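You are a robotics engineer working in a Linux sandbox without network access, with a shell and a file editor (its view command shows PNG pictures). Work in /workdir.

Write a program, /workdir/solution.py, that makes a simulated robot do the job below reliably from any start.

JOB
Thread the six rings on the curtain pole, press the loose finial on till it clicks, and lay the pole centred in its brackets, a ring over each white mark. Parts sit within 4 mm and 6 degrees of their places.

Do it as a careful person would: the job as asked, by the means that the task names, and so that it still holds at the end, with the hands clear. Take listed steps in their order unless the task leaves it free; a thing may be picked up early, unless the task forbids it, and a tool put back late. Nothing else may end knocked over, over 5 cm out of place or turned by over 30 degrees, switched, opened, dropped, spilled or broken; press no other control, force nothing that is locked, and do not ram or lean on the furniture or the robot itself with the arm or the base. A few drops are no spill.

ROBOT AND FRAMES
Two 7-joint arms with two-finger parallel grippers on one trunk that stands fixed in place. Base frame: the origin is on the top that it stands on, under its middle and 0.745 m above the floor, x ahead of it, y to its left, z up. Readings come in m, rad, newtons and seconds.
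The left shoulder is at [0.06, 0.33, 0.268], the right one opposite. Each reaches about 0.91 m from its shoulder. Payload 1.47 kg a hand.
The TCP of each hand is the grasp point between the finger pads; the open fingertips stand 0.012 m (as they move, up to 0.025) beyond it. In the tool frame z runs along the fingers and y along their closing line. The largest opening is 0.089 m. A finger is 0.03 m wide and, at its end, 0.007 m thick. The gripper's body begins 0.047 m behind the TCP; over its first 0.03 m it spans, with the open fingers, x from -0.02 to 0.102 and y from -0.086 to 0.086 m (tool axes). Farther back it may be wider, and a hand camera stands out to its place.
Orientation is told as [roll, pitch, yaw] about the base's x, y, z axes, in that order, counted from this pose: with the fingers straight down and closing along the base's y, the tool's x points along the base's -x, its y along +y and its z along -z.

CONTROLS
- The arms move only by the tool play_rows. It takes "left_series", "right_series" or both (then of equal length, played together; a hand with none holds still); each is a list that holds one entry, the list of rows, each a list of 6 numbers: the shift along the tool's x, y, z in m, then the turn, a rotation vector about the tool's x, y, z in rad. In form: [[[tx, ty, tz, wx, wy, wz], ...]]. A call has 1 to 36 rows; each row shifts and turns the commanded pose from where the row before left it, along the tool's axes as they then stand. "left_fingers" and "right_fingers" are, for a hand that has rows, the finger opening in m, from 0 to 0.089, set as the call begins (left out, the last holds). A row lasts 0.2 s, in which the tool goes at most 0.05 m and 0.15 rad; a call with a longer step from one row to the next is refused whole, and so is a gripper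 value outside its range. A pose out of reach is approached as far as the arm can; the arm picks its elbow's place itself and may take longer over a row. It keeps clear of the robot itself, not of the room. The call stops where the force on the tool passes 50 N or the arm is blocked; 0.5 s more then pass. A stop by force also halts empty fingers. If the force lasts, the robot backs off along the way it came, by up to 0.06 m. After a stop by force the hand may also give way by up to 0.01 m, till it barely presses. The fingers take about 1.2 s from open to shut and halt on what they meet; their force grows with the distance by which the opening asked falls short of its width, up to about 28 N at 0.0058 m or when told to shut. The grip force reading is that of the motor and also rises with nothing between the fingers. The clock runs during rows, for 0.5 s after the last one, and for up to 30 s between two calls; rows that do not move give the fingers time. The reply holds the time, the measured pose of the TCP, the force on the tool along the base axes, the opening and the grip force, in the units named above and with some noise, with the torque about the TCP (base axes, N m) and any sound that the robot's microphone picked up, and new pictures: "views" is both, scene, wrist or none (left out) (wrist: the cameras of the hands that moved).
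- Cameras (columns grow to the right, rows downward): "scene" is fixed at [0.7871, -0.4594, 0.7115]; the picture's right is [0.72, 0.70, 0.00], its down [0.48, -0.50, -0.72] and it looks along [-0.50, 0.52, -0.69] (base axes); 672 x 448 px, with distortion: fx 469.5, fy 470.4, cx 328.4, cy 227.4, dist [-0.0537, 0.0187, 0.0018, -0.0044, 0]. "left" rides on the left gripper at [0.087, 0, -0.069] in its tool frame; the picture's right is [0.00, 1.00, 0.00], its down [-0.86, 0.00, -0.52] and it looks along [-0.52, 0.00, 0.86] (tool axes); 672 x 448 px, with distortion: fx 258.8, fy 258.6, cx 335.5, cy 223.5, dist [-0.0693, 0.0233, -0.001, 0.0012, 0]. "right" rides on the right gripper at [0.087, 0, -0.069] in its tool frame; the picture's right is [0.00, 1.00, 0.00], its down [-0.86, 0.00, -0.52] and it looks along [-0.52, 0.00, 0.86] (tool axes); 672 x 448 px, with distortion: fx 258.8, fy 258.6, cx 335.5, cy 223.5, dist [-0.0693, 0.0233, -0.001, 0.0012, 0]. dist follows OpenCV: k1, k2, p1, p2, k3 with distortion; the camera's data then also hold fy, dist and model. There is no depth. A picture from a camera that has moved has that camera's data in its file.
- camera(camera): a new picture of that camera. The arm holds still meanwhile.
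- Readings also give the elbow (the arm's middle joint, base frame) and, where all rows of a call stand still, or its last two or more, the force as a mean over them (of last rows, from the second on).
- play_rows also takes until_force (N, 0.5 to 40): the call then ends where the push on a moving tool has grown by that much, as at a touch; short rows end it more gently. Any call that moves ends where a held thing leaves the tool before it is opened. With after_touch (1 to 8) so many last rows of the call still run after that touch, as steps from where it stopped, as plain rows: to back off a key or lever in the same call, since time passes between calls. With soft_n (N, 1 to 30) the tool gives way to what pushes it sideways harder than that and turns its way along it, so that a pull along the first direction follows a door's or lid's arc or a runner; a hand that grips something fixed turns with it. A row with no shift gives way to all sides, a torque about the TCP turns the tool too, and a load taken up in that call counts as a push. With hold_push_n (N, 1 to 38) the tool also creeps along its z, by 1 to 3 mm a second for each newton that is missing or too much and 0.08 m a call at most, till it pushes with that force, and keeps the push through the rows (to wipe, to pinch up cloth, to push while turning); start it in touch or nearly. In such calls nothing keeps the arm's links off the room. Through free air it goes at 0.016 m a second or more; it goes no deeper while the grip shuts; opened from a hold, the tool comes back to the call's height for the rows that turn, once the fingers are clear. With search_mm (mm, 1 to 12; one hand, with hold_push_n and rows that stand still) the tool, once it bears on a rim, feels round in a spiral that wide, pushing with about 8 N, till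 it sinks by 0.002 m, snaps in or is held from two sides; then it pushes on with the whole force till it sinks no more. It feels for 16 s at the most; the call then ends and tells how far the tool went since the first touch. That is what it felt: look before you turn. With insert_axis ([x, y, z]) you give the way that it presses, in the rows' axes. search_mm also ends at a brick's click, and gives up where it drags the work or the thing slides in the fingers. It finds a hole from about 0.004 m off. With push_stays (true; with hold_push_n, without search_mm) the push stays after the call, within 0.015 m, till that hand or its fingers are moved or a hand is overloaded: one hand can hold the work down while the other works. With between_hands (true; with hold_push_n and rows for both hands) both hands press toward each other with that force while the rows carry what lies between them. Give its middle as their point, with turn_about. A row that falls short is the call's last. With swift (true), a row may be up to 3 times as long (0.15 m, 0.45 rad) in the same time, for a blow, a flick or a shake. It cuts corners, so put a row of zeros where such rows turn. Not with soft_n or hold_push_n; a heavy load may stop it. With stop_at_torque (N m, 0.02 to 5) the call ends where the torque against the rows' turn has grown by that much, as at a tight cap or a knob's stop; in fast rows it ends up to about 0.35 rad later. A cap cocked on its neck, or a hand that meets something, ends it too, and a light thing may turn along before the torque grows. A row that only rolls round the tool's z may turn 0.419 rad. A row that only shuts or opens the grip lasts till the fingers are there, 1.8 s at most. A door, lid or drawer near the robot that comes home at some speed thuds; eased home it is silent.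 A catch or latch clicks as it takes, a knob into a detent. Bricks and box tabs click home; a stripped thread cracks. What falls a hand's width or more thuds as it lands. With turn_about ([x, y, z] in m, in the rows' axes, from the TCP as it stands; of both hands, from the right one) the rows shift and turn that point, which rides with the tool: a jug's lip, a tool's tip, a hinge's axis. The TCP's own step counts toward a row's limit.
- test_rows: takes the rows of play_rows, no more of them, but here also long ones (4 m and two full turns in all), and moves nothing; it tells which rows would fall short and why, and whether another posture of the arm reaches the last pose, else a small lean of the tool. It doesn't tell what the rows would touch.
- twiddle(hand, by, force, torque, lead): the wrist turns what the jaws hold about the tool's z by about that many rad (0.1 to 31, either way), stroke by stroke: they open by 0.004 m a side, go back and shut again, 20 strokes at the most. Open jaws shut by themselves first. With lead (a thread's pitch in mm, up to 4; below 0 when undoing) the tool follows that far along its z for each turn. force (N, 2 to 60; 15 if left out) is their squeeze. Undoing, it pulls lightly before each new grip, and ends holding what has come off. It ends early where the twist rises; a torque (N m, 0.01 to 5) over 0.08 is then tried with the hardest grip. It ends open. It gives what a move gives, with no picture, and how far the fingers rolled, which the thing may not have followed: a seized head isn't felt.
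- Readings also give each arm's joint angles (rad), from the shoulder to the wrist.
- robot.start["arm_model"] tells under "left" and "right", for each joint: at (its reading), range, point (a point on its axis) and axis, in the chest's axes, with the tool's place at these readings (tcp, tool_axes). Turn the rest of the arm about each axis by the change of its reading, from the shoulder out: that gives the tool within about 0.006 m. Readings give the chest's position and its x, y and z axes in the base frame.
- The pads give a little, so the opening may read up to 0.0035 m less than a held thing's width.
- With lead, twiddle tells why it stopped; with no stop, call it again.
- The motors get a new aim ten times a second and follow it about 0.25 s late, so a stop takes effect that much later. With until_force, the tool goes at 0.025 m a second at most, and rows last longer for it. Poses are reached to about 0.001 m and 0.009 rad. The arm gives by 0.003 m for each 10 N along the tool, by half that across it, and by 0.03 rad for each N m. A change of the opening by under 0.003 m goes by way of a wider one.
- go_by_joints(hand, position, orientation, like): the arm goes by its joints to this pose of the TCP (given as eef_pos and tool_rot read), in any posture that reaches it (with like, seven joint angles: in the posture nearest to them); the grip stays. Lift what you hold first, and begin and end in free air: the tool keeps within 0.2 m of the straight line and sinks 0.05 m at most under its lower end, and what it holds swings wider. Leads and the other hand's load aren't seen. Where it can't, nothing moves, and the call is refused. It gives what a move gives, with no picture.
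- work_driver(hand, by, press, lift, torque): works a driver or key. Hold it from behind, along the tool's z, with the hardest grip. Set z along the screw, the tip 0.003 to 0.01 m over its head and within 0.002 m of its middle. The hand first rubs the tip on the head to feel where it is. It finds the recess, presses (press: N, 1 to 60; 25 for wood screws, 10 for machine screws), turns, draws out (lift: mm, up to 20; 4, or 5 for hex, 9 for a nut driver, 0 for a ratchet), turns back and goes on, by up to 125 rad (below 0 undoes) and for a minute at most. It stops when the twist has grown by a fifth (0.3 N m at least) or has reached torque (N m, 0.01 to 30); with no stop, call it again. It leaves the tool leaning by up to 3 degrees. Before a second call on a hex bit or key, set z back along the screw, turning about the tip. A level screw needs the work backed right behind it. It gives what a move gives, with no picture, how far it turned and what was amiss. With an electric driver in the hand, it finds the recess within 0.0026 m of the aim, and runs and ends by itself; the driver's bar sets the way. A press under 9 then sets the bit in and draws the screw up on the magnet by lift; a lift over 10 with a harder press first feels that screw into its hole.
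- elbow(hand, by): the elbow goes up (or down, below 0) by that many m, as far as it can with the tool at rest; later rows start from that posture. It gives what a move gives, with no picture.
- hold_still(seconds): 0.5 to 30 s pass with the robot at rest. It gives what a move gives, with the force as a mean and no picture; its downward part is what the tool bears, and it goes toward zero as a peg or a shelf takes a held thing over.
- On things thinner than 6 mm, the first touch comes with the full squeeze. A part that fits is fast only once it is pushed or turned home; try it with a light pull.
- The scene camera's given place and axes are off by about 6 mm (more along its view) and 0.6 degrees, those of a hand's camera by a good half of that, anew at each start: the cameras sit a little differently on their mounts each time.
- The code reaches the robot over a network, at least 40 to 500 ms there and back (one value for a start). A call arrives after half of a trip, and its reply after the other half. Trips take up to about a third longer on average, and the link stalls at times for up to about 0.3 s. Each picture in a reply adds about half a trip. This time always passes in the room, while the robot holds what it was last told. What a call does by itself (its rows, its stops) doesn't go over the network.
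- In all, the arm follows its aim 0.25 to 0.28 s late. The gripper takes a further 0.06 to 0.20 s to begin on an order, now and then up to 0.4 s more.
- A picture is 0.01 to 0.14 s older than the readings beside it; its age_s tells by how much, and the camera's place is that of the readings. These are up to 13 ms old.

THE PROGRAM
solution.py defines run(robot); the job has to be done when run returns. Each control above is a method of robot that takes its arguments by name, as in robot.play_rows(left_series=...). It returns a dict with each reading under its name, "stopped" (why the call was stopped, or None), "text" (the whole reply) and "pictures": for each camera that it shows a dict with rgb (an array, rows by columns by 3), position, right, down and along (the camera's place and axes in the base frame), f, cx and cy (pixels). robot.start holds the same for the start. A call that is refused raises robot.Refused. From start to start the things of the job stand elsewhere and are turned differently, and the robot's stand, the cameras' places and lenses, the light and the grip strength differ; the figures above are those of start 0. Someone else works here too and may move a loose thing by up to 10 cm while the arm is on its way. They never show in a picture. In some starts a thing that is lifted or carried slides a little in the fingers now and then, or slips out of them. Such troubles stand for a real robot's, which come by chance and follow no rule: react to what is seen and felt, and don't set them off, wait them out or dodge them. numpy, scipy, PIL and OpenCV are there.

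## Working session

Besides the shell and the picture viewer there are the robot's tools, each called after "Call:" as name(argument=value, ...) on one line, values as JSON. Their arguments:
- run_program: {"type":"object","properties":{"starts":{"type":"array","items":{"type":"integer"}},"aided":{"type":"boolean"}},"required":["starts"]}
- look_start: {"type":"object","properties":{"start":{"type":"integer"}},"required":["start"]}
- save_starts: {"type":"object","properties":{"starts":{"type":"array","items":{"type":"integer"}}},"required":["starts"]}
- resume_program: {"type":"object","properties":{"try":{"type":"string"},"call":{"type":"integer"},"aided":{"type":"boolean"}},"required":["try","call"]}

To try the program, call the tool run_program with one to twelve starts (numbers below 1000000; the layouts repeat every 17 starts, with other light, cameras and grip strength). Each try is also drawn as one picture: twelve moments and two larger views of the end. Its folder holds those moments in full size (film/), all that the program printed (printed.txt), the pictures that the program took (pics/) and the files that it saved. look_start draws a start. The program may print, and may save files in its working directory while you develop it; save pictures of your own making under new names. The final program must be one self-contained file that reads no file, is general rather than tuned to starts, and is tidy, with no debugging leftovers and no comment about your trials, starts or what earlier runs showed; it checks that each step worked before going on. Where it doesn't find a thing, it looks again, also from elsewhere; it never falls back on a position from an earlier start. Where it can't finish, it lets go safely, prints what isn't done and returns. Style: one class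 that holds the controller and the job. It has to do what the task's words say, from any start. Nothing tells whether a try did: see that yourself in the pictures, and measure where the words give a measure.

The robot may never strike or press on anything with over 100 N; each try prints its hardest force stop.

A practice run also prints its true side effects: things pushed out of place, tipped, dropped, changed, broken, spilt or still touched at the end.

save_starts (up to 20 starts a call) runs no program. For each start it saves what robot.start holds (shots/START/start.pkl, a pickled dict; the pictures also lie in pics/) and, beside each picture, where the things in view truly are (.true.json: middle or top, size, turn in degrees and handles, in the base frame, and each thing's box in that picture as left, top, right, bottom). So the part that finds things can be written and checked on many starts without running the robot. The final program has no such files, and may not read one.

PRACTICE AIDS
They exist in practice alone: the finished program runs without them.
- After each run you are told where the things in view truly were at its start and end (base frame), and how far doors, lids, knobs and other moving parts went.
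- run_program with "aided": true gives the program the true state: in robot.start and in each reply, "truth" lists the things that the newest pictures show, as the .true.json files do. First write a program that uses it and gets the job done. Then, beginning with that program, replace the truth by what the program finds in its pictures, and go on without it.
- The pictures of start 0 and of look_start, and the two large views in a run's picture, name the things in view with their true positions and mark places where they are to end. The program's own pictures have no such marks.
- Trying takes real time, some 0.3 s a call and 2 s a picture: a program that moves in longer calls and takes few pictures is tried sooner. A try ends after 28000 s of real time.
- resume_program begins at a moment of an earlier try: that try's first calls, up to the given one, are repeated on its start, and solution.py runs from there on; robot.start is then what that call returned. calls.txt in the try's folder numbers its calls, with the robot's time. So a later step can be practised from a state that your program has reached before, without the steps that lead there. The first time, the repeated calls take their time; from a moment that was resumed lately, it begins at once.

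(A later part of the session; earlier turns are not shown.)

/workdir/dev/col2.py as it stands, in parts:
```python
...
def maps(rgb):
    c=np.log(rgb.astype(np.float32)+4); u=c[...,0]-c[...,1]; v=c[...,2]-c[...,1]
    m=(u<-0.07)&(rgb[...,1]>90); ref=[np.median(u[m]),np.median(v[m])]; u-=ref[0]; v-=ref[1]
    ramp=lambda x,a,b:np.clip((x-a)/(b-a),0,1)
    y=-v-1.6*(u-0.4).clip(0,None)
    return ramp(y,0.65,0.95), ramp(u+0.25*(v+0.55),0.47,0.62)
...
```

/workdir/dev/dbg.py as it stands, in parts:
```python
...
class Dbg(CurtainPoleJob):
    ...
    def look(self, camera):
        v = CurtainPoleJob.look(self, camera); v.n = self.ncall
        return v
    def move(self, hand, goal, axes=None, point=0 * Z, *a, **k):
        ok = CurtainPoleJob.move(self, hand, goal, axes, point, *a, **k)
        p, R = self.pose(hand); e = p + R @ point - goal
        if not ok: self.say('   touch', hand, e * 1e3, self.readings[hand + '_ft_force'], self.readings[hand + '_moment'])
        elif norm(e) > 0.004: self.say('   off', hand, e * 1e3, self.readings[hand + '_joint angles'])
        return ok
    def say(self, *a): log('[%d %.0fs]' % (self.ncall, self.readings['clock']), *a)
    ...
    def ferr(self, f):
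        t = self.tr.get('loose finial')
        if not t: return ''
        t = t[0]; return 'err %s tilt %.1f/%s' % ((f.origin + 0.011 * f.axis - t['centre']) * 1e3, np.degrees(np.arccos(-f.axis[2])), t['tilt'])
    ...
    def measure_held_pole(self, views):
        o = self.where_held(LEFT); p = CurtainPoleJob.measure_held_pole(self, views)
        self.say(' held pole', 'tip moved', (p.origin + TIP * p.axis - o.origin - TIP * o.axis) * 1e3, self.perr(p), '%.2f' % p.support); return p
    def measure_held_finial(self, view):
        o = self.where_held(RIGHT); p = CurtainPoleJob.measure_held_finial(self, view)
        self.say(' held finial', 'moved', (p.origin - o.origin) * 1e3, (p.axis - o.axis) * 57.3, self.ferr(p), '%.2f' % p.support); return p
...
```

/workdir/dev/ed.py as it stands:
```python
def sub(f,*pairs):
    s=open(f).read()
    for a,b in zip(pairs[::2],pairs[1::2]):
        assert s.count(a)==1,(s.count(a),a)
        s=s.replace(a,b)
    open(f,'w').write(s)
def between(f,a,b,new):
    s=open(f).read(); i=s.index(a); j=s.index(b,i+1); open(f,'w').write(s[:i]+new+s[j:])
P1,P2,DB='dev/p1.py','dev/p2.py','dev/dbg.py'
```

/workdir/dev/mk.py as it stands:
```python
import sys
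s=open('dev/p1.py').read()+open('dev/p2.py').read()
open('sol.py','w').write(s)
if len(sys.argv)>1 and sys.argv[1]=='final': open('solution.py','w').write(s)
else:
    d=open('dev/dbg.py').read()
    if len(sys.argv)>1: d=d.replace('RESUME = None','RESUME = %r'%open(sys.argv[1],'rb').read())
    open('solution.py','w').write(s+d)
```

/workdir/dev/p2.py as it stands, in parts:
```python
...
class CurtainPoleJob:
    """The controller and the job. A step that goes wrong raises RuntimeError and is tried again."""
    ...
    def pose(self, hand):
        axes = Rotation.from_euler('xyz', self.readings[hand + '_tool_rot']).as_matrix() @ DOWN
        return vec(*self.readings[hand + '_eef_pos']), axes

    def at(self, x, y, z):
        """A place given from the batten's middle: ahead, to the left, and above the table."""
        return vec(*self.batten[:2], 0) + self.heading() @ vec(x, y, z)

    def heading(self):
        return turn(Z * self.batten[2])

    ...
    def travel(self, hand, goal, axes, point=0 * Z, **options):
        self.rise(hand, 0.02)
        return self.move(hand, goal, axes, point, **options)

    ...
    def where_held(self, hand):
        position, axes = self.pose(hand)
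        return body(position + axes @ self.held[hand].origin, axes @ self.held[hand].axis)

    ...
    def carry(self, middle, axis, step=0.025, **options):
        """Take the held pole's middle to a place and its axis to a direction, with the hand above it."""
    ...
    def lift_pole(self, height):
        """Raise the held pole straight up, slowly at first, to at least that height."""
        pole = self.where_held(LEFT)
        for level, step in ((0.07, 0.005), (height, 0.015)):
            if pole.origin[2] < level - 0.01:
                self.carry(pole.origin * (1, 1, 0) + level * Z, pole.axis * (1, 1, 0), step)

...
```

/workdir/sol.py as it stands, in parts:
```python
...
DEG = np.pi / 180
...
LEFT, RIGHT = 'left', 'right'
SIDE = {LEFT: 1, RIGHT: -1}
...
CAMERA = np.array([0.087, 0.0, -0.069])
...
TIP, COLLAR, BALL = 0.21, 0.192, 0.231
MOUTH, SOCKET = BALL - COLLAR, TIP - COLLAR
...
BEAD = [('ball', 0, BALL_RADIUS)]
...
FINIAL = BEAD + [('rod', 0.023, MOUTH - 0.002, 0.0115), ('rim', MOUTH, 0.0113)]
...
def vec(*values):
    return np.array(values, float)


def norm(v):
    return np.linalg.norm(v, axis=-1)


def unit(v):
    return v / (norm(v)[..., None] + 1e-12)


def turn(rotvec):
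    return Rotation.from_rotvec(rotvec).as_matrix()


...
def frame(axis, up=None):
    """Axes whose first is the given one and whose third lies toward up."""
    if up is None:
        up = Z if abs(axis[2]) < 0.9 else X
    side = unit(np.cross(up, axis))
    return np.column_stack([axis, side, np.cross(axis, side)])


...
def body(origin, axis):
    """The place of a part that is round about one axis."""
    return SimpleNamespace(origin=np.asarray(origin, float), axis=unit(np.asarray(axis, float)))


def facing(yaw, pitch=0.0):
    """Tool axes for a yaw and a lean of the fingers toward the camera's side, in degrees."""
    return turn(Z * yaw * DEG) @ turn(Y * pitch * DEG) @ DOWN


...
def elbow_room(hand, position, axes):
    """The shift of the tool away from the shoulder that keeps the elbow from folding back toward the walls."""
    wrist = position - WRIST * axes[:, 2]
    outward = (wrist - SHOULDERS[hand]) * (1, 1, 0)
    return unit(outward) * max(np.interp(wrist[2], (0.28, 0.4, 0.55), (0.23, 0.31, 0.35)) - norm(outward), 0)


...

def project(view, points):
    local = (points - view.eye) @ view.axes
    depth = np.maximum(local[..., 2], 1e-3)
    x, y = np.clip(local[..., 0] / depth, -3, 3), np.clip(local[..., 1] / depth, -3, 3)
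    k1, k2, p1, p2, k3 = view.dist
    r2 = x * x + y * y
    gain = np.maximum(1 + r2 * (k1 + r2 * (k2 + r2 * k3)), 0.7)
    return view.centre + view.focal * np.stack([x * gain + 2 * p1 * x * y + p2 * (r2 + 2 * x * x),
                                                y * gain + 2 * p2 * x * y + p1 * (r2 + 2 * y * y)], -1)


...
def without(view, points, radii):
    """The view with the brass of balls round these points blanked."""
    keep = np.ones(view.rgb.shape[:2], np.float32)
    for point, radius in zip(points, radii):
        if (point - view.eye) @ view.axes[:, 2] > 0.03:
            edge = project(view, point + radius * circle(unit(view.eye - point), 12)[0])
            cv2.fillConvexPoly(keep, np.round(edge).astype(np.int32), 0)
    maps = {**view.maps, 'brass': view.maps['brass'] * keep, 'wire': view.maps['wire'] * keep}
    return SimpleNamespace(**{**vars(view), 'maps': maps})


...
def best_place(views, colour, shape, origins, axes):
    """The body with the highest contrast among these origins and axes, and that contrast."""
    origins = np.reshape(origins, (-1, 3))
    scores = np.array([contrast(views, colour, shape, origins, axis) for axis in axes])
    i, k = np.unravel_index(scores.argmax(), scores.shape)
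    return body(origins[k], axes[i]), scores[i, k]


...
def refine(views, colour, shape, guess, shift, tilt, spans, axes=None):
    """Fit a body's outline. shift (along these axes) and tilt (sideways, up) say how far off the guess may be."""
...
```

```bash
cd /workdir && sed -n 1,400p dev/p2.py
```

```text
def ring_aims(places, shift):
    """The places on the pole nearest to the marks that the rings can slide to while it lies shifted so."""
    stops = vec(-COLLAR - 0.003, -FORK - shift, FORK - shift, COLLAR + 0.003)
    bays = np.searchsorted(stops[1:3], places)
    aims = np.clip(MARKS, stops[bays] + 0.013, stops[bays + 1] - 0.013)
    for bay in range(3):
        group = np.flatnonzero(bays == bay)
        for k in group[1:]:
            aims[k] = max(aims[k], aims[k - 1] + 0.025)
        for n, k in enumerate(group[::-1]):
            aims[k] = min(aims[k], stops[bay + 1] - 0.013 - 0.025 * n)
    return aims


def strays(places):
    """Which rings would be on the wrong side of a bracket, or on one, if the pole lay centred."""
    beyond = (np.abs(places) - FORK) * np.where(np.abs(MARKS) > FORK, 1, -1)
    return (beyond < 0.011) | ((np.abs(MARKS) > FORK) & (places * MARKS < 0))


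def choose_shift(places):
    """How far off centre to lay the pole: not at all once every ring is on its own side of the brackets."""
    def cost(shift):
        room = np.abs(np.abs(places + shift) - FORK).min()
        crowding = 1000 * max(0.0115 - room, 0) + 100 * max(0.015 - room, 0)
        return crowding + strays(ring_aims(places, shift)).sum() - 5 * abs(shift)

    return min(np.arange(-0.032, 0.0321, 0.001), key=cost) if strays(places).any() else 0.0


def stroke(axes, about, angle):
    """Tool axes at the start and end of a turn by that angle, which lies mostly on its positive side."""
    return [turn(about * (0.2 * abs(angle) + part * angle)) @ axes for part in (-0.5, 0.5)]


# ---------------------------------------------------------------- the robot at work

class CurtainPoleJob:
    """The controller and the job. A step that goes wrong raises RuntimeError and is tried again."""

    def __init__(self, robot):
        self.robot = robot
        self.readings = dict(robot.start)
        self.mounts = {}
        self.balances = {}
        self.batten = None
        self.held = {LEFT: None, RIGHT: None}
        self.rack = None
        self.pole = None
        self.finial = None
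        self.finial_grip = None
        self.ring_places = None
        self.clicked = False
        self.capped = False
        self.laid = False
        self.rollings = 0
        self.ring_passes = 0
        self.setbacks = 0

    # ------------------------------------------------------------ moving

    def call(self, control, **arguments):
        """Use a control, keep its readings and notice what has left a hand."""
        try:
            reply = getattr(self.robot, control)(**arguments)
        except self.robot.Refused as refusal:
            raise RuntimeError(f'the robot refused a move ({refusal})') from refusal
        self.readings.update(reply)
        self.clicked |= 'snap' in reply['text'] or 'click' in reply['text']
        for hand, part in self.held.items():
            if part and self.readings[hand + '_width'] < 0.6 * part.width:
                self.held[hand] = None
                raise RuntimeError(f'the {hand} hand lost what it held')
        return reply

    def pose(self, hand):
        axes = Rotation.from_euler('xyz', self.readings[hand + '_tool_rot']).as_matrix() @ DOWN
        return vec(*self.readings[hand + '_eef_pos']), axes

    def at(self, x, y, z):
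        """A place given from the batten's middle: ahead, to the left, and above the table."""
        return vec(*self.batten[:2], 0) + self.heading() @ vec(x, y, z)

    def heading(self):
        return turn(Z * self.batten[2])

    def way(self, hand, goal, axes, point):
        """The straight way of a point of the tool, turning as the wrist allows: length, angle and poses along it."""
        position, start_axes = self.pose(hand)
        start = position + start_axes @ point
        yaw0, lean0, _ = yaw_and_lean(hand, position, start_axes)
        yaw1, lean1, _ = yaw_and_lean(hand, goal - axes @ point, axes)
        swing = abs(yaw1 - yaw0) + norm(lean1 - lean0)

        def pose_at(part):
            turned = turn(Z * (yaw0 + part * (yaw1 - yaw0))) @ turn(lean0 + part * (lean1 - lean0)) @ DOWN
            return start + part * (goal - start) - turned @ point, turned

        return norm(goal - start) + swing * norm(point), swing, pose_at

    def rows_to(self, hand, goal, axes, point, step):
        length, swing, pose_at = self.way(hand, goal, axes, point)
        count = int(max(length / step, swing / min(0.14, 0.03 + 3 * step))) + 1
        poses = [self.pose(hand)] + [pose_at((k + 1) / count) for k in range(count)]
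        return [[*((there - here) @ now).tolist(), *Rotation.from_matrix(now.T @ then).as_rotvec().tolist()]
                for (here, now), (there, then) in zip(poses, poses[1:])] + [[0.0] * 6]

    def miss(self, hand, goal, axes, point):
        position, now = self.pose(hand)
        return norm(position + now @ point - goal) + 0.15 * angle_of(now.T @ axes)

    def play(self, hand, rows, **options):
        """Play any number of rows. Returns False where something felt in the hand ended them."""
        for first in range(0, len(rows), 36):
            stop = self.call('play_rows', **{hand + '_series': [rows[first:first + 36]]}, **options)['stopped']
            if stop and ('as was asked' in stop or 'left the tool' in stop):
                return False
            if stop:
                raise RuntimeError(f'the {hand} arm was stopped ({stop})')
        return True

    def raise_elbow(self, hand):
        """Put the elbow back up where it has swung out to one side."""
        position, axes = self.pose(hand)
        across = unit(np.cross(Z, position - WRIST * axes[:, 2] - SHOULDERS[hand]))
        if abs((self.readings[hand + '_elbow'] - SHOULDERS[hand]) @ across) > 0.035:
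            self.call('elbow', hand=hand, by=0.2)

    def cruise(self, hand, goal, axes, point, step, options):
        """Cover all but the last stretch of a long way, keeping the elbow up and in front."""
        for _ in range(8):
            length, swing, pose_at = self.way(hand, goal, axes, point)
            stretches = np.ceil(max(length / 0.22, swing / 1.0))
            if length > 0.1 or swing > 0.5:
                self.raise_elbow(hand)
            if stretches < 2:
                return
            position, turned = pose_at(1 / stretches)
            position = position + elbow_room(hand, position, turned)
            self.play(hand, self.rows_to(hand, position, turned, 0 * Z, step)[:-1], **options)

    def move(self, hand, goal, axes=None, point=0 * Z, step=0.045, touch=None, fingers=None, exact=False, strict=True):
        """Take a point of the tool to the goal. Returns False where a touch of that many newtons ended the move.

        One reading may be noise, so a touch counts once it is felt again at the same place.
        """
        axes = self.pose(hand)[1] if axes is None else axes
        options = {} if fingers is None else {hand + '_fingers': fingers}
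        if touch:
            options['until_force'] = touch
        elif step > 0.02:
            self.cruise(hand, goal, axes, point, step, options)
        touches = []
        for _ in range(3 if exact else 1):
            while not self.play(hand, self.rows_to(hand, goal, axes, point, step), **options):
                touches.append(self.pose(hand)[0])
                if len(touches) > 3 or (len(touches) > 1 and norm(touches[-1] - touches[-2]) < 0.0025):
                    return False
            if touches or self.miss(hand, goal, axes, point) < 0.0005:
                break
        if strict and self.miss(hand, goal, axes, point) > 0.02:
            raise RuntimeError(f'the {hand} arm fell short')
        return True

    def shift(self, hand, by, **options):
        return self.move(hand, self.pose(hand)[0] + by, **options)

    def rise(self, hand, step):
        """Lift the hand from among the things."""
        position, axes = self.pose(hand)
        if position[2] < 0.125:
            above = position * (1, 1, 0) + 0.15 * Z
            self.move(hand, above + elbow_room(hand, above, axes), step=step, strict=False)

    def travel(self, hand, goal, axes, point=0 * Z, **options):
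        self.rise(hand, 0.02)
        return self.move(hand, goal, axes, point, **options)

    def park(self, hand):
        """Take a hand out of the other one's way. A pole that it holds down in the ring holders stays there."""
        if hand == RIGHT or not self.held[LEFT]:
            self.travel(hand, self.at(0.1, SIDE[hand] * 0.42, 0.25), facing(180), strict=False,
                        step=0.03 if self.held[hand] else 0.045)
        elif self.where_held(LEFT).origin[2] > 0.06:
            height = 0.21 if self.capped else 0.15
            self.lift_pole(height)
            self.carry(self.at(0.13, 0.33, height), self.heading() @ X * np.sign(self.held[LEFT].axis[0]))

    def set_fingers(self, hand, opening):
        self.call('play_rows', **{hand + '_series': [[[0.0] * 6]], hand + '_fingers': opening})
        return self.readings[hand + '_width']

    def release(self, hand, opening):
        """Open the fingers and draw them back."""
        self.held[hand] = None
        self.set_fingers(hand, opening)
        self.shift(hand, -0.06 * self.pose(hand)[1][:, 2], step=0.02)

    def note_held(self, hand, part):
        """Keep a part's place in the axes of the hand that holds it."""
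        position, axes = self.pose(hand)
        self.held[hand] = body((part.origin - position) @ axes, part.axis @ axes)
        self.held[hand].width = self.readings[hand + '_width']

    def where_held(self, hand):
        position, axes = self.pose(hand)
        return body(position + axes @ self.held[hand].origin, axes @ self.held[hand].axis)

    # ------------------------------------------------------------ looking

    def look(self, camera):
        view = make_view(camera, self.call('camera', camera=camera)['pictures'][camera], self.balances.get(camera))
        return remounted(view, self.mounts.get(camera, np.zeros(6)))

    def look_from(self, hand, eye, axes):
        eye = eye + elbow_room(hand, eye - axes @ CAMERA, axes)
        self.travel(hand, eye, axes, CAMERA, strict=False, fingers=None if self.held[hand] else OPEN)
        return self.look(hand)

    def look_over(self, hand, eye, yaw=180, pitch=0):
        """A picture from a place and at a yaw that count from the batten."""
        return self.look_from(hand, self.at(*eye), self.heading() @ facing(yaw, pitch))

    def search(self, hand, near=None):
        """Overviews from one place after another, the first above where the thing should be."""
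        if near is not None:
            yield self.look_from(hand, vec(near[0] + 0.08, near[1], 0.32), facing(180))
        for x, y in ((0.16, 0.3), (0.16, 0.0), (0.04, 0.4), (0.02, 0.1), (0.12, -0.15)):
            yield self.look_over(hand, (x, SIDE[hand] * y, 0.36))
        yield self.look('scene')

    def find_batten(self):
        for x, y in ((0.46, -0.12), (0.52, -0.28), (0.5, 0.02), (0.38, -0.12), (0.6, -0.15)):
            view = self.look_from(RIGHT, vec(x, y, 0.38), facing(180))
            guess = see_batten(view)
            if guess is not None:
                batten, _, support = fit_batten([view], guess, (8, 5, 3, 2))
                if support > 0.4:
                    self.batten, self.balances[RIGHT] = batten, view.balance
                    return
        raise RuntimeError('the batten was not found')

    def check_batten(self, views):
        """Follow the batten, which is loose, in pictures that show most of its marks."""
        batten, _, support = fit_batten(views, self.batten, (6, 3, 2))
        if support < 0.35:
            self.park(LEFT)
            self.find_batten()
            raise RuntimeError('the batten was no longer where it had been')
        self.batten = batten

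    def survey(self):
        """Turn both hands to the middle of their range, find the batten and calibrate the cameras on its marks."""
        for hand, position in ((RIGHT, [0.38, -0.5, 0.28]), (LEFT, [0.42, 0.25, 0.28])):
            self.call('go_by_joints', hand=hand, position=position, orientation=[0.0, 0.0, np.pi],
                      like=[0, 0, 0, 2.1, 0, 1.2, 0])
        self.find_batten()
        views = []
        for hand in (RIGHT, LEFT):
            views.append(self.look_over(hand, (0.05, 0, 0.3)))
            self.balances[hand] = views[-1].balance
            views += [self.look_over(hand, (0.01, -0.12, 0.23), 90), self.look_over(hand, (0.14, 0, 0.22), 180, -20),
                      self.look_over(hand, (0.01, 0.12, 0.23), 270)]
            self.park(hand)
        batten, mounts, support = fit_batten(views, self.batten, (10, 10, 6, 4, 2, 2), (LEFT, RIGHT))
        if support < 0.5:
            raise RuntimeError('the cameras could not be calibrated')
        self.batten, self.mounts = batten, mounts

    def find_rack(self, hand):
        """The row of six standing rings, with its axis pointing to the robot."""
        stands = {LEFT: (((0.0, 0.0, 0.2), 270), ((0.14, -0.02, 0.2), 180)),
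                  RIGHT: (((0.0, -0.14, 0.2), 90), ((0.08, -0.2, 0.17), 120))}
        for view in self.search(hand, self.at(0.05, 0.3 if hand == LEFT else 0.15, 0)):
            guess = see_rack(view)
            if guess is None:
                continue
            close = [self.look_from(hand, guess.origin + eye, facing(yaw)) for eye, yaw in stands[hand]]
            rack, scores = fit_rack(close, guess)
            rack.scores = scores
            if scores.min() > 0.2:
                rack.axis = -rack.axis
                return rack
        raise RuntimeError('six rings standing in a row were not found')

    def far_end(self):
        return CAPPED_END if self.capped else BARE_END

    def find_pole(self, hand):
        """Find the pole wherever it lies. Returns the pictures that it was measured in."""
        for view in self.search(hand, self.at(0.1, 0, 0) if self.pole is None else self.pole.origin):
            guess = see_pole(view, 0.04)
            if guess is None:
                continue
            yaw = np.degrees(np.arctan2(-guess.axis[0], guess.axis[1]))
            axes, ahead = facing(180 + yaw), turn(Z * yaw * DEG) @ X
            middle = guess.origin * (1, 1, 0) + SIDE[hand] * 0.03 * guess.axis
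            views = [self.look_from(hand, middle + x * ahead + z * Z, axes) for x, z in ((0.11, 0.27), (0.0, 0.31))]
            pole = fit_pole(views, guess, self.far_end())
            if pole:
                self.pole = pole
                return views
        raise RuntimeError('the pole was not found')

    def find_rings(self, views):
        rings = fit_rings(views, self.pole)
        if len(rings) < len(MARKS):
            raise RuntimeError(f'only {len(rings)} rings were seen on the pole')
        self.ring_places = np.array([ring.place for ring in rings])
        return rings

    def loose_brass(self, view, margin):
        """The view without the brass of the brackets and the pole, and a margin round them."""
        pole = self.where_held(LEFT) if self.held[LEFT] else self.pole
        places = np.arange(-BALL, BALL if self.capped else TIP, 0.004)
        radii = np.select([np.abs(places) > TIP + 0.012, np.abs(places) > COLLAR], [BALL_RADIUS, 0.012], POLE_RADIUS)
        view = without(view, pole.origin + places[:, None] * pole.axis, radii + margin)
        parts = np.array([(x, fork + y, z, radius) for fork in (-FORK, FORK) for x, y, z, radius in BRACKET])
        return without(view, np.array([self.at(*part[:3]) for part in parts]), parts[:, 3] + margin)

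    def find_finial(self):
        for view in self.search(RIGHT, self.at(0.06, -0.27, 0) if self.finial is None else self.finial.origin):
            guess = see_finial(self.loose_brass(view, 0.004))
            if guess is None:
                continue
            views = [self.loose_brass(self.look_from(RIGHT, guess * (1, 1, 0) + eye, facing(180)), 0.002)
                     for eye in ((0.13, 0.07, 0.2), (0.1, -0.07, 0.21))]
            finial = fit_finial(views, guess)
            if finial:
                self.finial = finial
                return
        raise RuntimeError('the loose finial was not found')

    def measure_held_pole(self, views):
        """Find how the pole now sits in the left hand, in which it may have slid or tipped."""
        pole, shape = self.where_held(LEFT), SHAFT + FIXED_END + self.far_end()
        grip = pole.origin - self.held[LEFT].origin @ self.held[LEFT].axis * pole.axis
        pivot, slides = self.pose(LEFT)[1][:, 1], np.arange(-0.02, 0.021, 0.004)[:, None]
        tipped = [best_place(views, 'brass', shape, grip + (pole.origin - grip + slides * pole.axis) @ tip.T, [tip @ pole.axis])
                  for tip in (turn(pivot * angle * DEG) for angle in np.arange(-24, 24.1, 1.5))]
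        guesses = (pole, max(tipped, key=lambda found: found[1])[0])
        pole, support = max((refine(views, 'brass', shape, guess, 0.005, 0.05, (10, 6, 3, 2, 2)) for guess in guesses),
                            key=lambda found: found[1])
        pole.support = support
        if support < 0.15:
            raise RuntimeError('the pole was not seen in the hand')
        self.note_held(LEFT, pole)
        self.pole = pole
        return pole

    # ------------------------------------------------------------ the pole

    def free_stretch(self, balance):
        """The place on the pole near its balance point where rings leave room for the fingers."""
        places = np.arange(-0.115, 0.116, 0.002)
        room = np.abs(places[:, None] - self.ring_places).min(1)
        return places[np.argmax(np.minimum(room, 0.036) - 0.05 * np.abs(places - balance))]

    def grasp_axes(self, hand, place, lean):
        """The place on the pole, tool axes across it with the camera toward its fixed finial, and the grip's depth."""
        spot = self.pole.origin + place * self.pole.axis
        axes = frame(self.pole.axis) @ facing(0, lean)
        if self.capped and abs(yaw_and_lean(hand, spot, axes)[2] - np.pi) > 150 * DEG:
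            axes = frame(-self.pole.axis) @ facing(0, lean)
        room = (spot[2] - BOARD_TOP - 0.002) / np.cos(lean * DEG) - 0.015 * np.tan(lean * DEG)
        return spot, axes, max(0.011 if lean else 0.008, FINGERTIP - room)

    def reach_round_pole(self, hand, place, lean):
        """Bring the open fingers round the pole, after a last look that it is still there."""
        spot, axes, depth = self.grasp_axes(hand, place, lean)
        self.travel(hand, spot + 0.05 * Z, axes, (depth + 0.05) * Z, fingers=0.034)
        self.move(hand, spot, axes, (depth + 0.05) * Z, step=0.02)
        view = self.look(hand)
        pole, support = refine([view], 'brass', SHAFT + FIXED_END + self.far_end(), self.pole,
                               (0.001, 0.003, 0.0002), (0.01, 0.001), (8, 4, 2))
        pole.support = support
        if support < 0.25 or norm(pole.origin - self.pole.origin) > 0.005:
            raise RuntimeError('the pole is no longer where it was')
        self.pole = pole
        spot, axes, depth = self.grasp_axes(hand, place, lean)
        self.move(hand, spot, axes, (depth + 0.035) * Z, step=0.01, exact=True)
        if not self.move(hand, spot, axes, depth * Z, step=0.004, touch=4) \
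                and self.miss(hand, spot, axes, depth * Z) > 0.006:
            self.shift(hand, -0.05 * axes[:, 2], step=0.02)
            raise RuntimeError('the fingers met something beside the pole')
        return spot, axes, depth

    def shut_on_pole(self, hand):
        if not 0.012 < self.set_fingers(hand, 0.0) < 0.019:
            self.release(hand, 0.034)
            raise RuntimeError('the fingers missed the pole')

    def take_pole(self):
        """Pick the pole up with the left hand; a bare one far back and leaning, so that all rings fit on in reach."""
        bare = self.ring_places is None
        self.reach_round_pole(LEFT, -0.07 if bare else self.free_stretch(0 if self.capped else -0.04), 30 if bare else 0)
        self.shut_on_pole(LEFT)
        self.note_held(LEFT, self.pole)
```

```bash
cd /workdir && sed -n 400,773p dev/p2.py
```

```text
        self.note_held(LEFT, self.pole)
        self.laid = False
        self.shift(LEFT, (0.15 - self.pole.origin[2]) * Z, step=0.012)

    def carry(self, middle, axis, step=0.025, **options):
        """Take the held pole's middle to a place and its axis to a direction, with the hand above it."""
        grip, axis = self.held[LEFT], unit(axis)
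        axes = frame(axis) @ frame(grip.axis, -Z).T
        place = -grip.origin @ grip.axis
        try:
            return self.move(LEFT, middle + place * axis, axes, grip.origin + place * grip.axis, step, **options)
        finally:
            if self.held[LEFT]:
                self.pole = self.where_held(LEFT)

    def lift_pole(self, height):
        """Raise the held pole straight up, slowly at first, to at least that height."""
        pole = self.where_held(LEFT)
        for level, step in ((0.07, 0.005), (height, 0.015)):
            if pole.origin[2] < level - 0.01:
                self.carry(pole.origin * (1, 1, 0) + level * Z, pole.axis * (1, 1, 0), step)

    def put_pole_down(self):
        self.lift_pole(0.21)
        self.turn_pole_to_the_left()
        self.carry(self.at(REST, 0, 0.21), self.heading() @ Y)
        self.carry(self.at(REST, 0, 0.035), self.heading() @ Y, 0.005, touch=3)
        self.release(LEFT, 0.034)

    def turn_pole_to_the_left(self):
        """Swing a tip that points to the right round by the robot's side, high enough for a pole that tips."""
        if self.where_held(LEFT).axis[1] < -0.5:
            self.carry(self.at(0.1, 0.1, 0.21), self.heading() @ -X)

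    def aim_pole(self, tip, lift, step, **options):
        """Hold the pole in line with the row of rings, its tip at that place in the row and so much above it."""
        rack = self.rack
        return self.carry(rack.origin + (tip - TIP) * rack.axis + (0.0025 + lift) * Z, rack.axis, step, **options)

    def thread_rings(self):
        """Push the pole's tip through the whole row of rings as they stand in their holders."""
        if not self.held[LEFT]:
            self.park(RIGHT)
            self.rack = self.find_rack(LEFT)
            self.find_pole(LEFT)
            self.take_pole()
        elif self.where_held(LEFT).origin[2] < 0.06:
            self.aim_pole(RACK[0] - 0.025, 0, 0.005)
        self.aim_pole(RACK[0] - 0.025, 0.11, 0.025)
        self.look_from_side(self.rack)
        self.measure_held_pole([self.look(RIGHT), self.look(LEFT)])
        self.aim_pole(RACK[0] - 0.025, 0.035, 0.015)
        rack = self.rack
        centres = rack.origin - RACK[:, None] * rack.axis
        for tip in (RACK[0] - 0.015, RACK[2] + 0.015, RACK[5] + 0.034):
            views = [self.look(RIGHT), self.look(LEFT)]
            self.dbg = contrast(views[:1], 'wood', RING, centres, rack.axis)
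            if self.dbg.min() < 0.15:
                self.aim_pole(RACK[0] - 0.025, 0, 0.005)
                self.rack = self.find_rack(RIGHT)
                raise RuntimeError('the rings were no longer where they had been')
            pole = self.measure_held_pole(views)
            self.aim_pole((pole.origin - rack.origin) @ rack.axis + TIP, 0, 0.008, exact=True)
            if not self.aim_pole(tip, 0, 0.005, touch=3):
                raise RuntimeError('the pole met a ring')
        views = [self.look(RIGHT), self.look(LEFT)]
        pole = self.measure_held_pole(views)
        places = (centres - pole.origin) @ pole.axis
        off_axis = norm(centres - pole.origin - places[:, None] * pole.axis)
        self.dbg = contrast(views[:1], 'wood', RING, centres, rack.axis), off_axis
        if off_axis.max() > SAG + 0.001 or places.max() > COLLAR - 0.008:
            raise RuntimeError('the pole is not through all rings')
        self.ring_places = np.sort(places)

    def look_from_side(self, rack):
        axes = frame(-rack.axis)
        self.travel(RIGHT, rack.origin + axes @ vec(0.11, -0.28, 0.16), axes @ facing(90, -32), CAMERA,
                    strict=False, fingers=OPEN)

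    # ------------------------------------------------------------ the finial

    def clearance(self, points):
        """How near these points come to the table or to what stands on it."""
        places = (points - self.at(0, 0, 0)) @ self.heading()
        return (np.abs(places[:, None] - BLOCKS[:, :3]) - BLOCKS[:, 3:]).max(-1).min()

    def rate_finial_grip(self, yaw, pitch, depth):
        """A grip on the finial and its cost. It is fit for pressing if it holds the ball with the mouth in sight."""
        axes = facing(yaw, pitch)
        across, askew, ahead = self.finial.axis @ axes
        lengthwise = abs(askew) > 0.7
        grip = SimpleNamespace(axes=axes, point=depth * Z, width=2 * BALL_RADIUS, spot=self.finial.origin,
                               fit=not lengthwise and -10 * DEG < np.arctan2(across, ahead) < 97 * DEG)
        if lengthwise:
            grip.width, grip.spot = BALL_RADIUS + MOUTH, grip.spot + (MOUTH - BALL_RADIUS) / 2 * self.finial.axis
        position = grip.spot - axes @ grip.point
        fingers = np.vstack([(FINGER + (grip.width / 2 + gap) * Y) * (1, side, 1)
                             for gap in (0, 0.007) for side in (1, -1)])
        off_middle = abs(yaw_and_lean(RIGHT, position, axes)[2] - np.pi) / DEG
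        grip.cost = (2000 * max(0.002 - self.clearance(position + fingers @ axes.T), 0)
                     + 300 * max(0.012 - self.clearance(position + PALM @ axes.T), 0)
                     + 150 * norm(elbow_room(RIGHT, position - 0.06 * axes[:, 2], axes))
                     + max(off_middle - 160, 0) + off_middle / 600 + abs(pitch) / 60 + 100 * depth
                     + 2 * abs(askew) + 4 * (not grip.fit))
        return grip

    def take_finial(self):
        """Pick the finial up. Where no fit grip has room, it is first moved to a free part of the board."""
        self.park(LEFT)
        self.find_finial()
        yaws = np.arange(0, 360, 15)
        if self.finial.axis[2] > -0.7:
            heading = np.degrees(np.arctan2(*self.finial.axis[1::-1]))
            yaws = heading + vec(0, 12, -12, 24, -24, 90, -90, 180, 168, 192, 156, 204)
        grip = self.finial_grip = min((self.rate_finial_grip(yaw, pitch, depth) for yaw in yaws
                                       for pitch in range(-45, 46, 5) for depth in (0.01, 0.013, 0.016)),
                                      key=lambda grip: grip.cost)
        above = (grip.spot - 0.07 * grip.axes[:, 2]) * (1, 1, 0) + 0.15 * Z
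        self.travel(RIGHT, above + elbow_room(RIGHT, above, grip.axes), grip.axes, fingers=grip.width + 0.014)
        self.move(RIGHT, grip.spot, grip.axes, grip.point + 0.05 * Z, step=0.02, exact=True)
        if contrast([self.look(RIGHT)], 'brass', BEAD, self.finial.origin, Z)[0] < 0.4:
            raise RuntimeError('the finial is no longer where it was')
        self.move(RIGHT, grip.spot, grip.axes, grip.point, step=0.004, touch=4)
        if abs(self.set_fingers(RIGHT, 0.0) - grip.width) > 0.004:
            self.release(RIGHT, grip.width + 0.014)
            raise RuntimeError('the fingers missed the finial')
        self.note_held(RIGHT, self.finial)
        self.held[RIGHT].origin[1] -= (grip.spot - self.pose(RIGHT)[0]) @ grip.axes[:, 1]
        self.shift(RIGHT, 0.04 * Z, step=0.012)
        if not grip.fit:
            self.put_finial_down()

    def put_finial_down(self):
        """Set the finial on the free end of the board, leaning as it did when it was picked up."""
        grip, place = self.finial_grip, self.at(0.1, -0.3, BOARD_TOP + BALL_RADIUS)
        was, now = (np.arctan2(*(spot - SHOULDERS[RIGHT])[1::-1]) for spot in (grip.spot, place))
        axes, ball = turn(Z * (now - was)) @ grip.axes, self.held[RIGHT].origin
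        self.travel(RIGHT, place + 0.11 * Z, axes, ball, step=0.03)
        self.move(RIGHT, place + 0.035 * Z, axes, ball, step=0.015)
        self.move(RIGHT, place - 0.002 * Z, axes, ball, step=0.003, touch=3)
        self.finial = self.where_held(RIGHT)
        self.release(RIGHT, grip.width + 0.014)

    def measure_held_finial(self, view):
        """Find how the finial now sits in the right hand; its distance from the camera is kept as it was gripped."""
        finial = self.where_held(RIGHT)
        axes = frame(unit(finial.origin - view.eye), self.pose(RIGHT)[1][:, 1])
        ball, _ = refine([view], 'brass', BEAD, finial, (0.0002, 0.003, 0.001), 1e-5, (12, 6, 3), axes)
        tilts, own = np.arange(-0.48, 0.49, 0.06), frame(finial.axis)
        finial, _ = best_place([view], 'brass', FINIAL[1:], ball.origin,
                               [unit(own @ (1, side, up)) for side in tilts for up in tilts])
        finial, support = refine([view], 'brass', FINIAL, finial, (0.0002, 0.002, 0.001), 0.1, (6, 3, 2, 2), axes)
        finial.support = support
        self.note_held(RIGHT, finial)
        return finial

    def offer_finial(self, depth, aside=(0, 0), step=0.03, **options):
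        """Hold the finial in line with the pole, its mouth so far over the tip and so far to the side and up."""
        pole, grip = self.where_held(LEFT), self.held[RIGHT]
        own = frame(pole.axis)
        axes = frame(-pole.axis, own[:, 2] + 0.6 * own[:, 1]) @ frame(grip.axis, CAMERA - grip.origin).T
        goal = pole.origin + own @ vec(TIP - depth, *aside)
        return self.move(RIGHT, goal, axes, grip.origin + MOUTH * grip.axis, step, **options)

    def finial_depth(self):
        pole, finial = self.where_held(LEFT), self.where_held(RIGHT)
        return TIP - (finial.origin + MOUTH * finial.axis - pole.origin) @ pole.axis

    def press_finial(self):
        """Hold the pole out with its tip to the right and press the finial on."""
        self.travel(RIGHT, self.at(0.07, -0.25, 0.2), facing(200), step=0.03)
        self.lift_pole(0.14)
        self.carry(self.at(0.07, 0.21, 0.15), self.heading() @ -Y)
        self.offer_finial(-0.09, (0, 0.03))
        views = [self.look(LEFT)]
        for aside in ((0.04, -0.015), (-0.035, 0.03)):
            self.offer_finial(-0.035, aside)
            views.append(self.look(RIGHT))
        self.measure_held_finial(views[-1])
        self.measure_held_pole(views)
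        self.clicked = False
        for aside in ((0, 0), (0.0006, 0.001), (-0.0006, -0.001), (0.001, -0.0006), (-0.001, 0.0006)):
            self.offer_finial(-0.005, aside, 0.01, exact=True)
            self.offer_finial(SOCKET + 0.002, aside, 0.001, touch=2)
            if not self.clicked and self.finial_depth() > 0.004:
                self.offer_finial(SOCKET + 0.008, aside, 0.001, touch=5)
            self.dbg = aside, self.finial_depth()
            if self.clicked:
                self.capped = True
                self.release(RIGHT, 0.06)
                self.park(RIGHT)
                return
            self.shift(RIGHT, (self.finial_depth() + 0.008) * self.pole.axis, step=0.003)
        self.offer_finial(-0.06)
        raise RuntimeError('the finial did not click')

    # ------------------------------------------------------------ the brackets

    def lay_pole(self):
        """Lower the pole into the brackets so that no ring comes down on one."""
        self.park(RIGHT)
        if abs(self.where_held(LEFT).axis[1] - 1) > 0.05:
            self.lift_pole(0.21)
            self.turn_pole_to_the_left()
            self.carry(self.at(0, 0, 0.21), self.heading() @ Y)
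        self.carry(self.at(0, 0, 0.17), self.heading() @ Y, 0.015)
        views = [self.look_over(RIGHT, (0.24, -0.25, 0.29), 180, -22),
                 self.look_over(RIGHT, (0.24, -0.06, 0.29), 155, -25), self.look(LEFT)]
        self.check_batten(views[:2])
        rings = fit_rings(views[:2], self.measure_held_pole(views))
        self.dbg = rings
        if len(rings) == len(MARKS) and min(ring.score for ring in rings) > 0.3:
            self.ring_places = np.array([ring.place for ring in rings])
        shift, along = choose_shift(self.ring_places), self.heading() @ Y
        self.carry(self.at(0, shift, SEAT + 0.06), along, 0.012)
        self.measure_held_pole([self.look(RIGHT), self.look(LEFT)])
        if self.carry(self.at(0, shift, SEAT + 0.024), along, 0.005, touch=3, exact=True):
            self.carry(self.at(0, shift, SEAT), along, 0.002, touch=3)
        if self.pole.origin[2] > SEAT + 0.006:
            self.carry(self.at(0, shift, SEAT + 0.06), along, 0.01)
            raise RuntimeError('the pole came down on something')
        self.laid = True
        self.release(LEFT, 0.034)
        self.park(LEFT)

    def inspect(self):
        """Measure batten, pole and rings in the brackets from the front."""
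        views = [self.look_over(RIGHT, (0.13, y, 0.19), 180, -28) for y in (-0.14, 0.0, 0.14)]
        views.append(self.look_over(RIGHT, (0.03, 0.0, 0.3)))
        self.check_batten(views)
        pole = fit_pole(views, body(self.at(0, 0, SEAT), self.heading() @ Y), CAPPED_END)
        if pole is None or max(norm(np.cross(self.at(0, y, SEAT) - pole.origin, pole.axis)) for y in (-FORK, FORK)) > 0.004:
            self.laid = False
            raise RuntimeError('the pole is not seated in its brackets')
        self.pole = pole
        rings = self.find_rings(views)
        fit_eyelets([self.loose_brass(view, 0.001) for view in views], rings)
        for ring in rings:
            ring.y = (ring.origin - self.at(0, 0, 0)) @ self.heading() @ Y
            ring.skew = np.arccos(min(ring.axis @ pole.axis, 1))
        return rings

    def pole_shift(self):
        return (self.pole.origin - self.at(0, 0, 0)) @ self.heading() @ Y

    def settle_pole(self, slide, roll):
        """Slide the pole along in its brackets and roll it, stroke by stroke; the rings roll along on it."""
        spot, upright, depth = self.reach_round_pole(RIGHT, self.free_stretch(0), 0)
        axis = self.pole.axis
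        strokes = int(abs(roll) / (75 * DEG)) + 1
        start, end = stroke(upright, axis, roll / strokes)
        for _ in range(strokes):
            self.move(RIGHT, spot, start, depth * Z, 0.02, exact=True)
            self.shut_on_pole(RIGHT)
            self.move(RIGHT, spot + 0.0015 * Z, start, depth * Z)
            spot = spot + slide / strokes * axis
            self.move(RIGHT, spot + 0.0015 * Z, end, depth * Z, 0.015)
            self.move(RIGHT, spot, end, depth * Z, 0.001)
            self.set_fingers(RIGHT, 0.03)
        self.move(RIGHT, spot, upright, depth * Z, 0.02)
        self.shift(RIGHT, 0.06 * Z, step=0.02)

    def set_ring(self, ring, y, roll):
        """Pinch a ring at its front, which squares it, lift it off the pole a little and set it down at y, rolled."""
        start, end = stroke(self.heading() @ facing(180), self.heading() @ Y, roll)
        beside_fork = min(abs(abs(place) - FORK) for place in (ring.y, y)) < 0.022
        point = vec(-0.0312 if beside_fork else -0.0297, 0, 0.0165)
        centre, goal = self.at(0, ring.y, SEAT - SAG), self.at(0, y, SEAT - SAG)
        self.travel(RIGHT, centre, start, point + 0.055 * Z, fingers=0.018, exact=True)
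        if self.move(RIGHT, centre, start, point, 0.005, touch=3, exact=True) \
                and 0.004 < self.set_fingers(RIGHT, 0.0) < 0.016:
            self.move(RIGHT, centre + 0.004 * Z, start, point, 0.004)
            self.move(RIGHT, goal + 0.004 * Z, end, point, 0.012, exact=True)
            self.move(RIGHT, goal + 0.0003 * Z, end, point, 0.002)
        self.release(RIGHT, 0.016)

    def set_rings(self, rings, aims, rolls, chosen):
        """Set the chosen rings in an order in which none has to pass another."""
        down = [k for k in chosen if aims[k] <= rings[k].y]
        for k in down + [k for k in chosen if k not in down][::-1]:
            self.set_ring(rings[k], aims[k], rolls[k])

    def arrange(self):
        """Look at the pole in its brackets and do the next thing that it lacks. True once it lacks nothing."""
        rings = self.inspect()
        shift = self.pole_shift()
        places, astray = self.ring_places, strays(self.ring_places)
        aims = ring_aims(places, shift)
        if strays(aims).sum() < astray.sum() and np.diff(np.where(astray, aims, places)).min() > 0.02:
            self.set_rings(rings, aims + shift, np.zeros(6), np.flatnonzero(astray))
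            return False
        if astray.any() and np.abs(aims - places).max() > 0.005:
            self.set_rings(rings, aims + shift, np.zeros(6), np.flatnonzero(np.abs(aims - places) > 0.003))
            return False
        if abs(shift) > 0.008 or astray.any():
            self.park(RIGHT)
            self.take_pole()
            return False
        rolls = np.array([ring.roll for ring in rings])
        common = min(rolls, key=lambda roll: np.abs(np.sin((rolls - roll) / 2)).sum()) if self.rollings < 3 else 0
        if abs(common) > 12 * DEG or abs(shift) > 0.002:
            self.rollings += abs(common) > 12 * DEG
            self.settle_pole(-shift, -common * (RING_RADIUS - TUBE) / POLE_RADIUS)
            return False
        slack = 1 if self.ring_passes < 2 else 1.5
        rolls *= self.ring_passes < 3 and abs(rolls).max() < 60 * DEG
        amiss = [k for k, ring in enumerate(rings)
                 if abs(ring.y - MARKS[k]) > 0.0018 * slack or ring.skew > 3.2 * DEG * slack or abs(rolls[k]) > 5 * DEG]
        self.ring_passes += 1
        self.set_rings(rings, MARKS, np.clip(-rolls, -35 * DEG, 35 * DEG), amiss)
        return not amiss

    # ------------------------------------------------------------ the whole job

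    def next_step(self):
        """Do the first step that is still open. True once the job is done."""
        if not self.mounts:
            self.survey()
        elif self.ring_places is None:
            self.thread_rings()
        elif self.laid:
            return self.arrange()
        elif not self.held[LEFT]:
            self.park(RIGHT)
            self.find_rings(self.find_pole(LEFT))
            self.take_pole()
        elif self.capped:
            self.lay_pole()
        elif self.held[RIGHT]:
            self.press_finial()
        else:
            self.take_finial()
        return False

    def attempt(self, step, *arguments):
        """Do a step and return its result; a setback is reported and counted instead."""
        try:
            return step(*arguments)
        except RuntimeError as setback:
            print(f'Setback: {setback}.')
            self.setbacks += 1
            return None

    def clear_hand(self, hand):
        if not self.held[hand] and self.readings[hand + '_width'] < 0.02:
            self.set_fingers(hand, 0.03)
        self.park(hand)

    def give_up(self):
        """Put down what the hands hold and tell what is not done."""
        for hand, put_down in ((RIGHT, self.put_finial_down), (LEFT, self.put_pole_down)):
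            if self.held[hand]:
                self.attempt(put_down)
                self.attempt(self.park, hand)
        parts = {'threading the rings': self.ring_places is not None, 'pressing the finial on': self.capped,
                 'laying the pole in its brackets': self.laid, 'centring the pole and its rings': False}
        print('Not done: ' + ', '.join(part for part, done in parts.items() if not done) + '.')

    def run(self):
        for _ in range(32):
            done = self.attempt(self.next_step)
            if done is not False and self.batten is not None:
                for hand in (RIGHT, LEFT):
                    self.attempt(self.clear_hand, hand)
            if done:
                print('Done: the pole lies centred in its brackets, with a ring over each mark.')
                return
            if self.setbacks > 8:
                break
        self.give_up()


def run(robot):
    CurtainPoleJob(robot).run()
```

```bash
cd /workdir && cat > dev/e30.py <<'EOF'
import sys; sys.path.insert(0,'dev')
from ed import *
sub(P1,
'''    return unit(outward) * max(np.interp(wrist[2], (0.28, 0.4, 0.55), (0.23, 0.31, 0.35)) - norm(outward), 0)
''','''    least = np.interp(wrist[2], (0.28, 0.4, 0.55), (0.23, 0.31, 0.35)) + 0.04 * (hand == LEFT)
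    return unit(outward) * max(least - norm(outward), 0)
''',
'''def project(view, points):''','''def seen_from(view, position, axes):
    """The view with its camera given in the axes of a tool."""
    return SimpleNamespace(**{**vars(view), 'eye': (view.eye - position) @ axes, 'axes': axes.T @ view.axes})


def project(view, points):''',
'''    """The view with the brass of balls round these points blanked."""''','''    """The view with balls round these points blanked."""''',
'''    maps = {**view.maps, 'brass': view.maps['brass'] * keep, 'wire': view.maps['wire'] * keep}
    return SimpleNamespace(**{**vars(view), 'maps': maps})
''','''    return SimpleNamespace(**{**vars(view), 'maps': {name: like * keep for name, like in view.maps.items()}})
''')
sub(P2,
'''            self.travel(hand, self.at(0.1, SIDE[hand] * 0.42, 0.25), facing(180), strict=False,
                        step=0.03 if self.held[hand] else 0.045)
        elif self.where_held(LEFT).origin[2] > 0.06:
            height = 0.21 if self.capped else 0.15
            self.lift_pole(height)
            self.carry(self.at(0.13, 0.33, height), self.heading() @ X * np.sign(self.held[LEFT].axis[0]))
''','''            self.travel(hand, self.at(0.12 + 0.02 * SIDE[hand], SIDE[hand] * 0.42, 0.25), facing(180), strict=False,
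                        step=0.03 if self.held[hand] else 0.045)
        elif self.where_held(LEFT).origin[2] > 0.06:
            self.hold_pole_aside()

    def hold_pole_aside(self):
        self.lift_pole(0.21)
        self.carry(self.at(0.15, 0.33, 0.21), self.heading() @ X * np.sign(self.held[LEFT].axis[0]))
''')
between(P2,'    def measure_held_finial','    def finial_depth','''    def measure_held_finial(self):
        """Show the finial to the left camera from two sides to find how it sits in the right hand."""
        self.hold_pole_aside()
        own, views = [], []
        for yaw in (215, 160):
            axes = self.heading() @ turn(X * 30 * DEG) @ facing(yaw)
            self.travel(RIGHT, self.at(0.17, 0.15, 0.13), axes, self.held[RIGHT].origin, step=0.03)
            own.append(seen_from(self.look(RIGHT), *self.pose(RIGHT)))
            views.append(seen_from(self.look(LEFT), *self.pose(RIGHT)))
        finial = fit_held_finial(own, views, self.held[RIGHT])
        if finial is None:
            raise RuntimeError('the finial was not seen in the hand')
        self.held[RIGHT].origin, self.held[RIGHT].axis = finial.origin, finial.axis

    def offer_finial(self, depth, aside=(0, 0), step=0.03, grip=None, **options):
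        """Hold the finial in line with the pole, its mouth so far over the tip and so far to the side and up."""
        pole, grip = self.where_held(LEFT), grip or self.held[RIGHT]
        own = frame(pole.axis)
        axes = frame(-pole.axis, own[:, 2] + 0.6 * own[:, 1]) @ frame(grip.axis, CAMERA - grip.origin).T
        goal = pole.origin + own @ vec(TIP - depth, *aside)
        return self.move(RIGHT, goal, axes, grip.origin + MOUTH * grip.axis, step, **options)

''')
between(P2,'    def press_finial','            self.offer_finial(-0.005, aside','''    def face_pole_tip(self):
        """Hold the pole out with its tip to the right and measure it with the right camera from both sides."""
        self.travel(RIGHT, self.at(0.07, -0.25, 0.2), facing(200), step=0.03)
        self.carry(self.at(0.07, 0.21, 0.15), self.heading() @ -Y)
        ahead = body(0.01 * Z, Z)
        self.offer_finial(-0.09, (0, 0.03), grip=ahead)
        views = [self.look(LEFT)]
        for aside in ((0.045, -0.015), (-0.045, 0.03)):
            self.offer_finial(-0.035, aside, grip=ahead)
            finial = self.where_held(RIGHT)
            views.append(without(self.look(RIGHT), finial.origin + vec(0, 0.02, 0.033)[:, None] * finial.axis,
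                                 (0.018, 0.015, 0.015)))
        self.measure_held_pole(views)

    def press_finial(self):
        """Press the finial on. Where it meets the rim of the tip, it is offered again a little to one side."""
        self.measure_held_finial()
        self.face_pole_tip()
        self.offer_finial(-0.04)
        self.clicked = False
        for k in range(7):
            aside = 0.0013 * np.sqrt(k) * vec(np.sin(2.4 * k), np.cos(2.4 * k))
''')
s=open(P1).read()
s+='''

def fit_held_finial(own, others, guess):
    """The finial in a hand, from its own camera, in which only the background changes, and from other views."""
    view = SimpleNamespace(**{**vars(own[0]), 'maps': {'brass': np.minimum(*(seen.maps['brass'] for seen in own))}})
    views, steps = [view] + others, np.arange(-0.008, 0.0081, 0.002)
    ball, _ = best_place(views, 'brass', BEAD, [guess.origin + (x, 0, z) for x in steps for z in steps], [Z])
    tilts = np.tan(np.arange(-52, 53, 4) * DEG)
    finial, _ = best_place(views, 'brass', FINIAL[1:], ball.origin,
                           [unit(frame(guess.axis) @ (1, side, up)) for side in tilts for up in tilts])
    finial, support = refine(views, 'brass', FINIAL, finial, 0.002, 0.1, (6, 4, 3, 2, 2))
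    finial.support = support
    return finial if support > 0.25 else None
'''
open(P1,'w').write(s)
between(DB,'    def measure_held_finial','    def finial_depth','''    def measure_held_finial(self):
        o = body(self.held[RIGHT].origin, self.held[RIGHT].axis); CurtainPoleJob.measure_held_finial(self); p = self.held[RIGHT]
        self.say(' held finial', 'at', p.origin * 1e3, p.axis * 57.3, 'moved', (p.origin - o.origin) * 1e3, (p.axis - o.axis) * 57.3, self.ferr(self.where_held(RIGHT)))
''')
EOF
python3 dev/e30.py && python3 dev/mk.py && ls runs | tail -30 && grep -n "finial" runs/025*17*/log.txt | head -40
```

```text
019_start3
019_start7
020_start0
020_start1
020_start11
020_start13
020_start14
020_start15
020_start2
020_start4
020_start5
020_start6
020_start8
020_start9
021_start14
022_start8
023_start14
024_start0
025_start17
025_start20
025_start22
025_start24
025_start25
025_start26
025_start27
025_start28
025_start29
025_start30
025_start31
025_start33
36:[143 192s] finial [-85.3 -59.2  48.6] err [-0.4  0.1  0.6] tilt 0.0/0 0.74 0.80
37:[151 205s] finial grip [   0.  -10. -135.] [ 0.  0. 10.] 0.034 True 1.18
50:[187 260s] finial [ 85.2 -75.4  25.2] err [-1.5  0.1 -0.5] tilt 81.2/82 0.73 0.86
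51:[197 276s] finial grip [ 0.  10.  57.3] [ 0.  0. 13.] 0.034 True 2.13
57:[216 303s]  held finial moved [-0.5 -0.1  0.3] [ 8.4 -2.6 15. ] err [ 1.1 -0.2  2.6] tilt 105.1/92 0.42
79:Setback: the finial did not click.
85:[268 373s]  held finial moved [ 0.5 -0.  -0.3] [-1.1 -0.1 -3.4] err [ 0.9 -0.3  1.5] tilt 86.8/77 0.48
107:Setback: the finial did not click.
112:[319 445s]  held finial moved [-0.2 -0.   0.1] [ 4.6 -0.3  4.2] err [ 2.  -0.3  3.3] tilt 94.2/80 0.43
134:Setback: the finial did not click.
143:[379 531s] finial [  67.9 -220.6   25. ] err [-1.   0.4 -1.2] tilt 78.1/82 0.72 0.79
145:[390 549s] finial grip [ 0.   0.  50.2] [ 0.  0. 10.] 0.034 True 1.22
150:[407 573s]  held finial moved [-0.  -0.8  0.7] [ 1.4 -0.8  9. ] err [-0.1 -0.6  1. ] tilt 99.6/96 0.45
```

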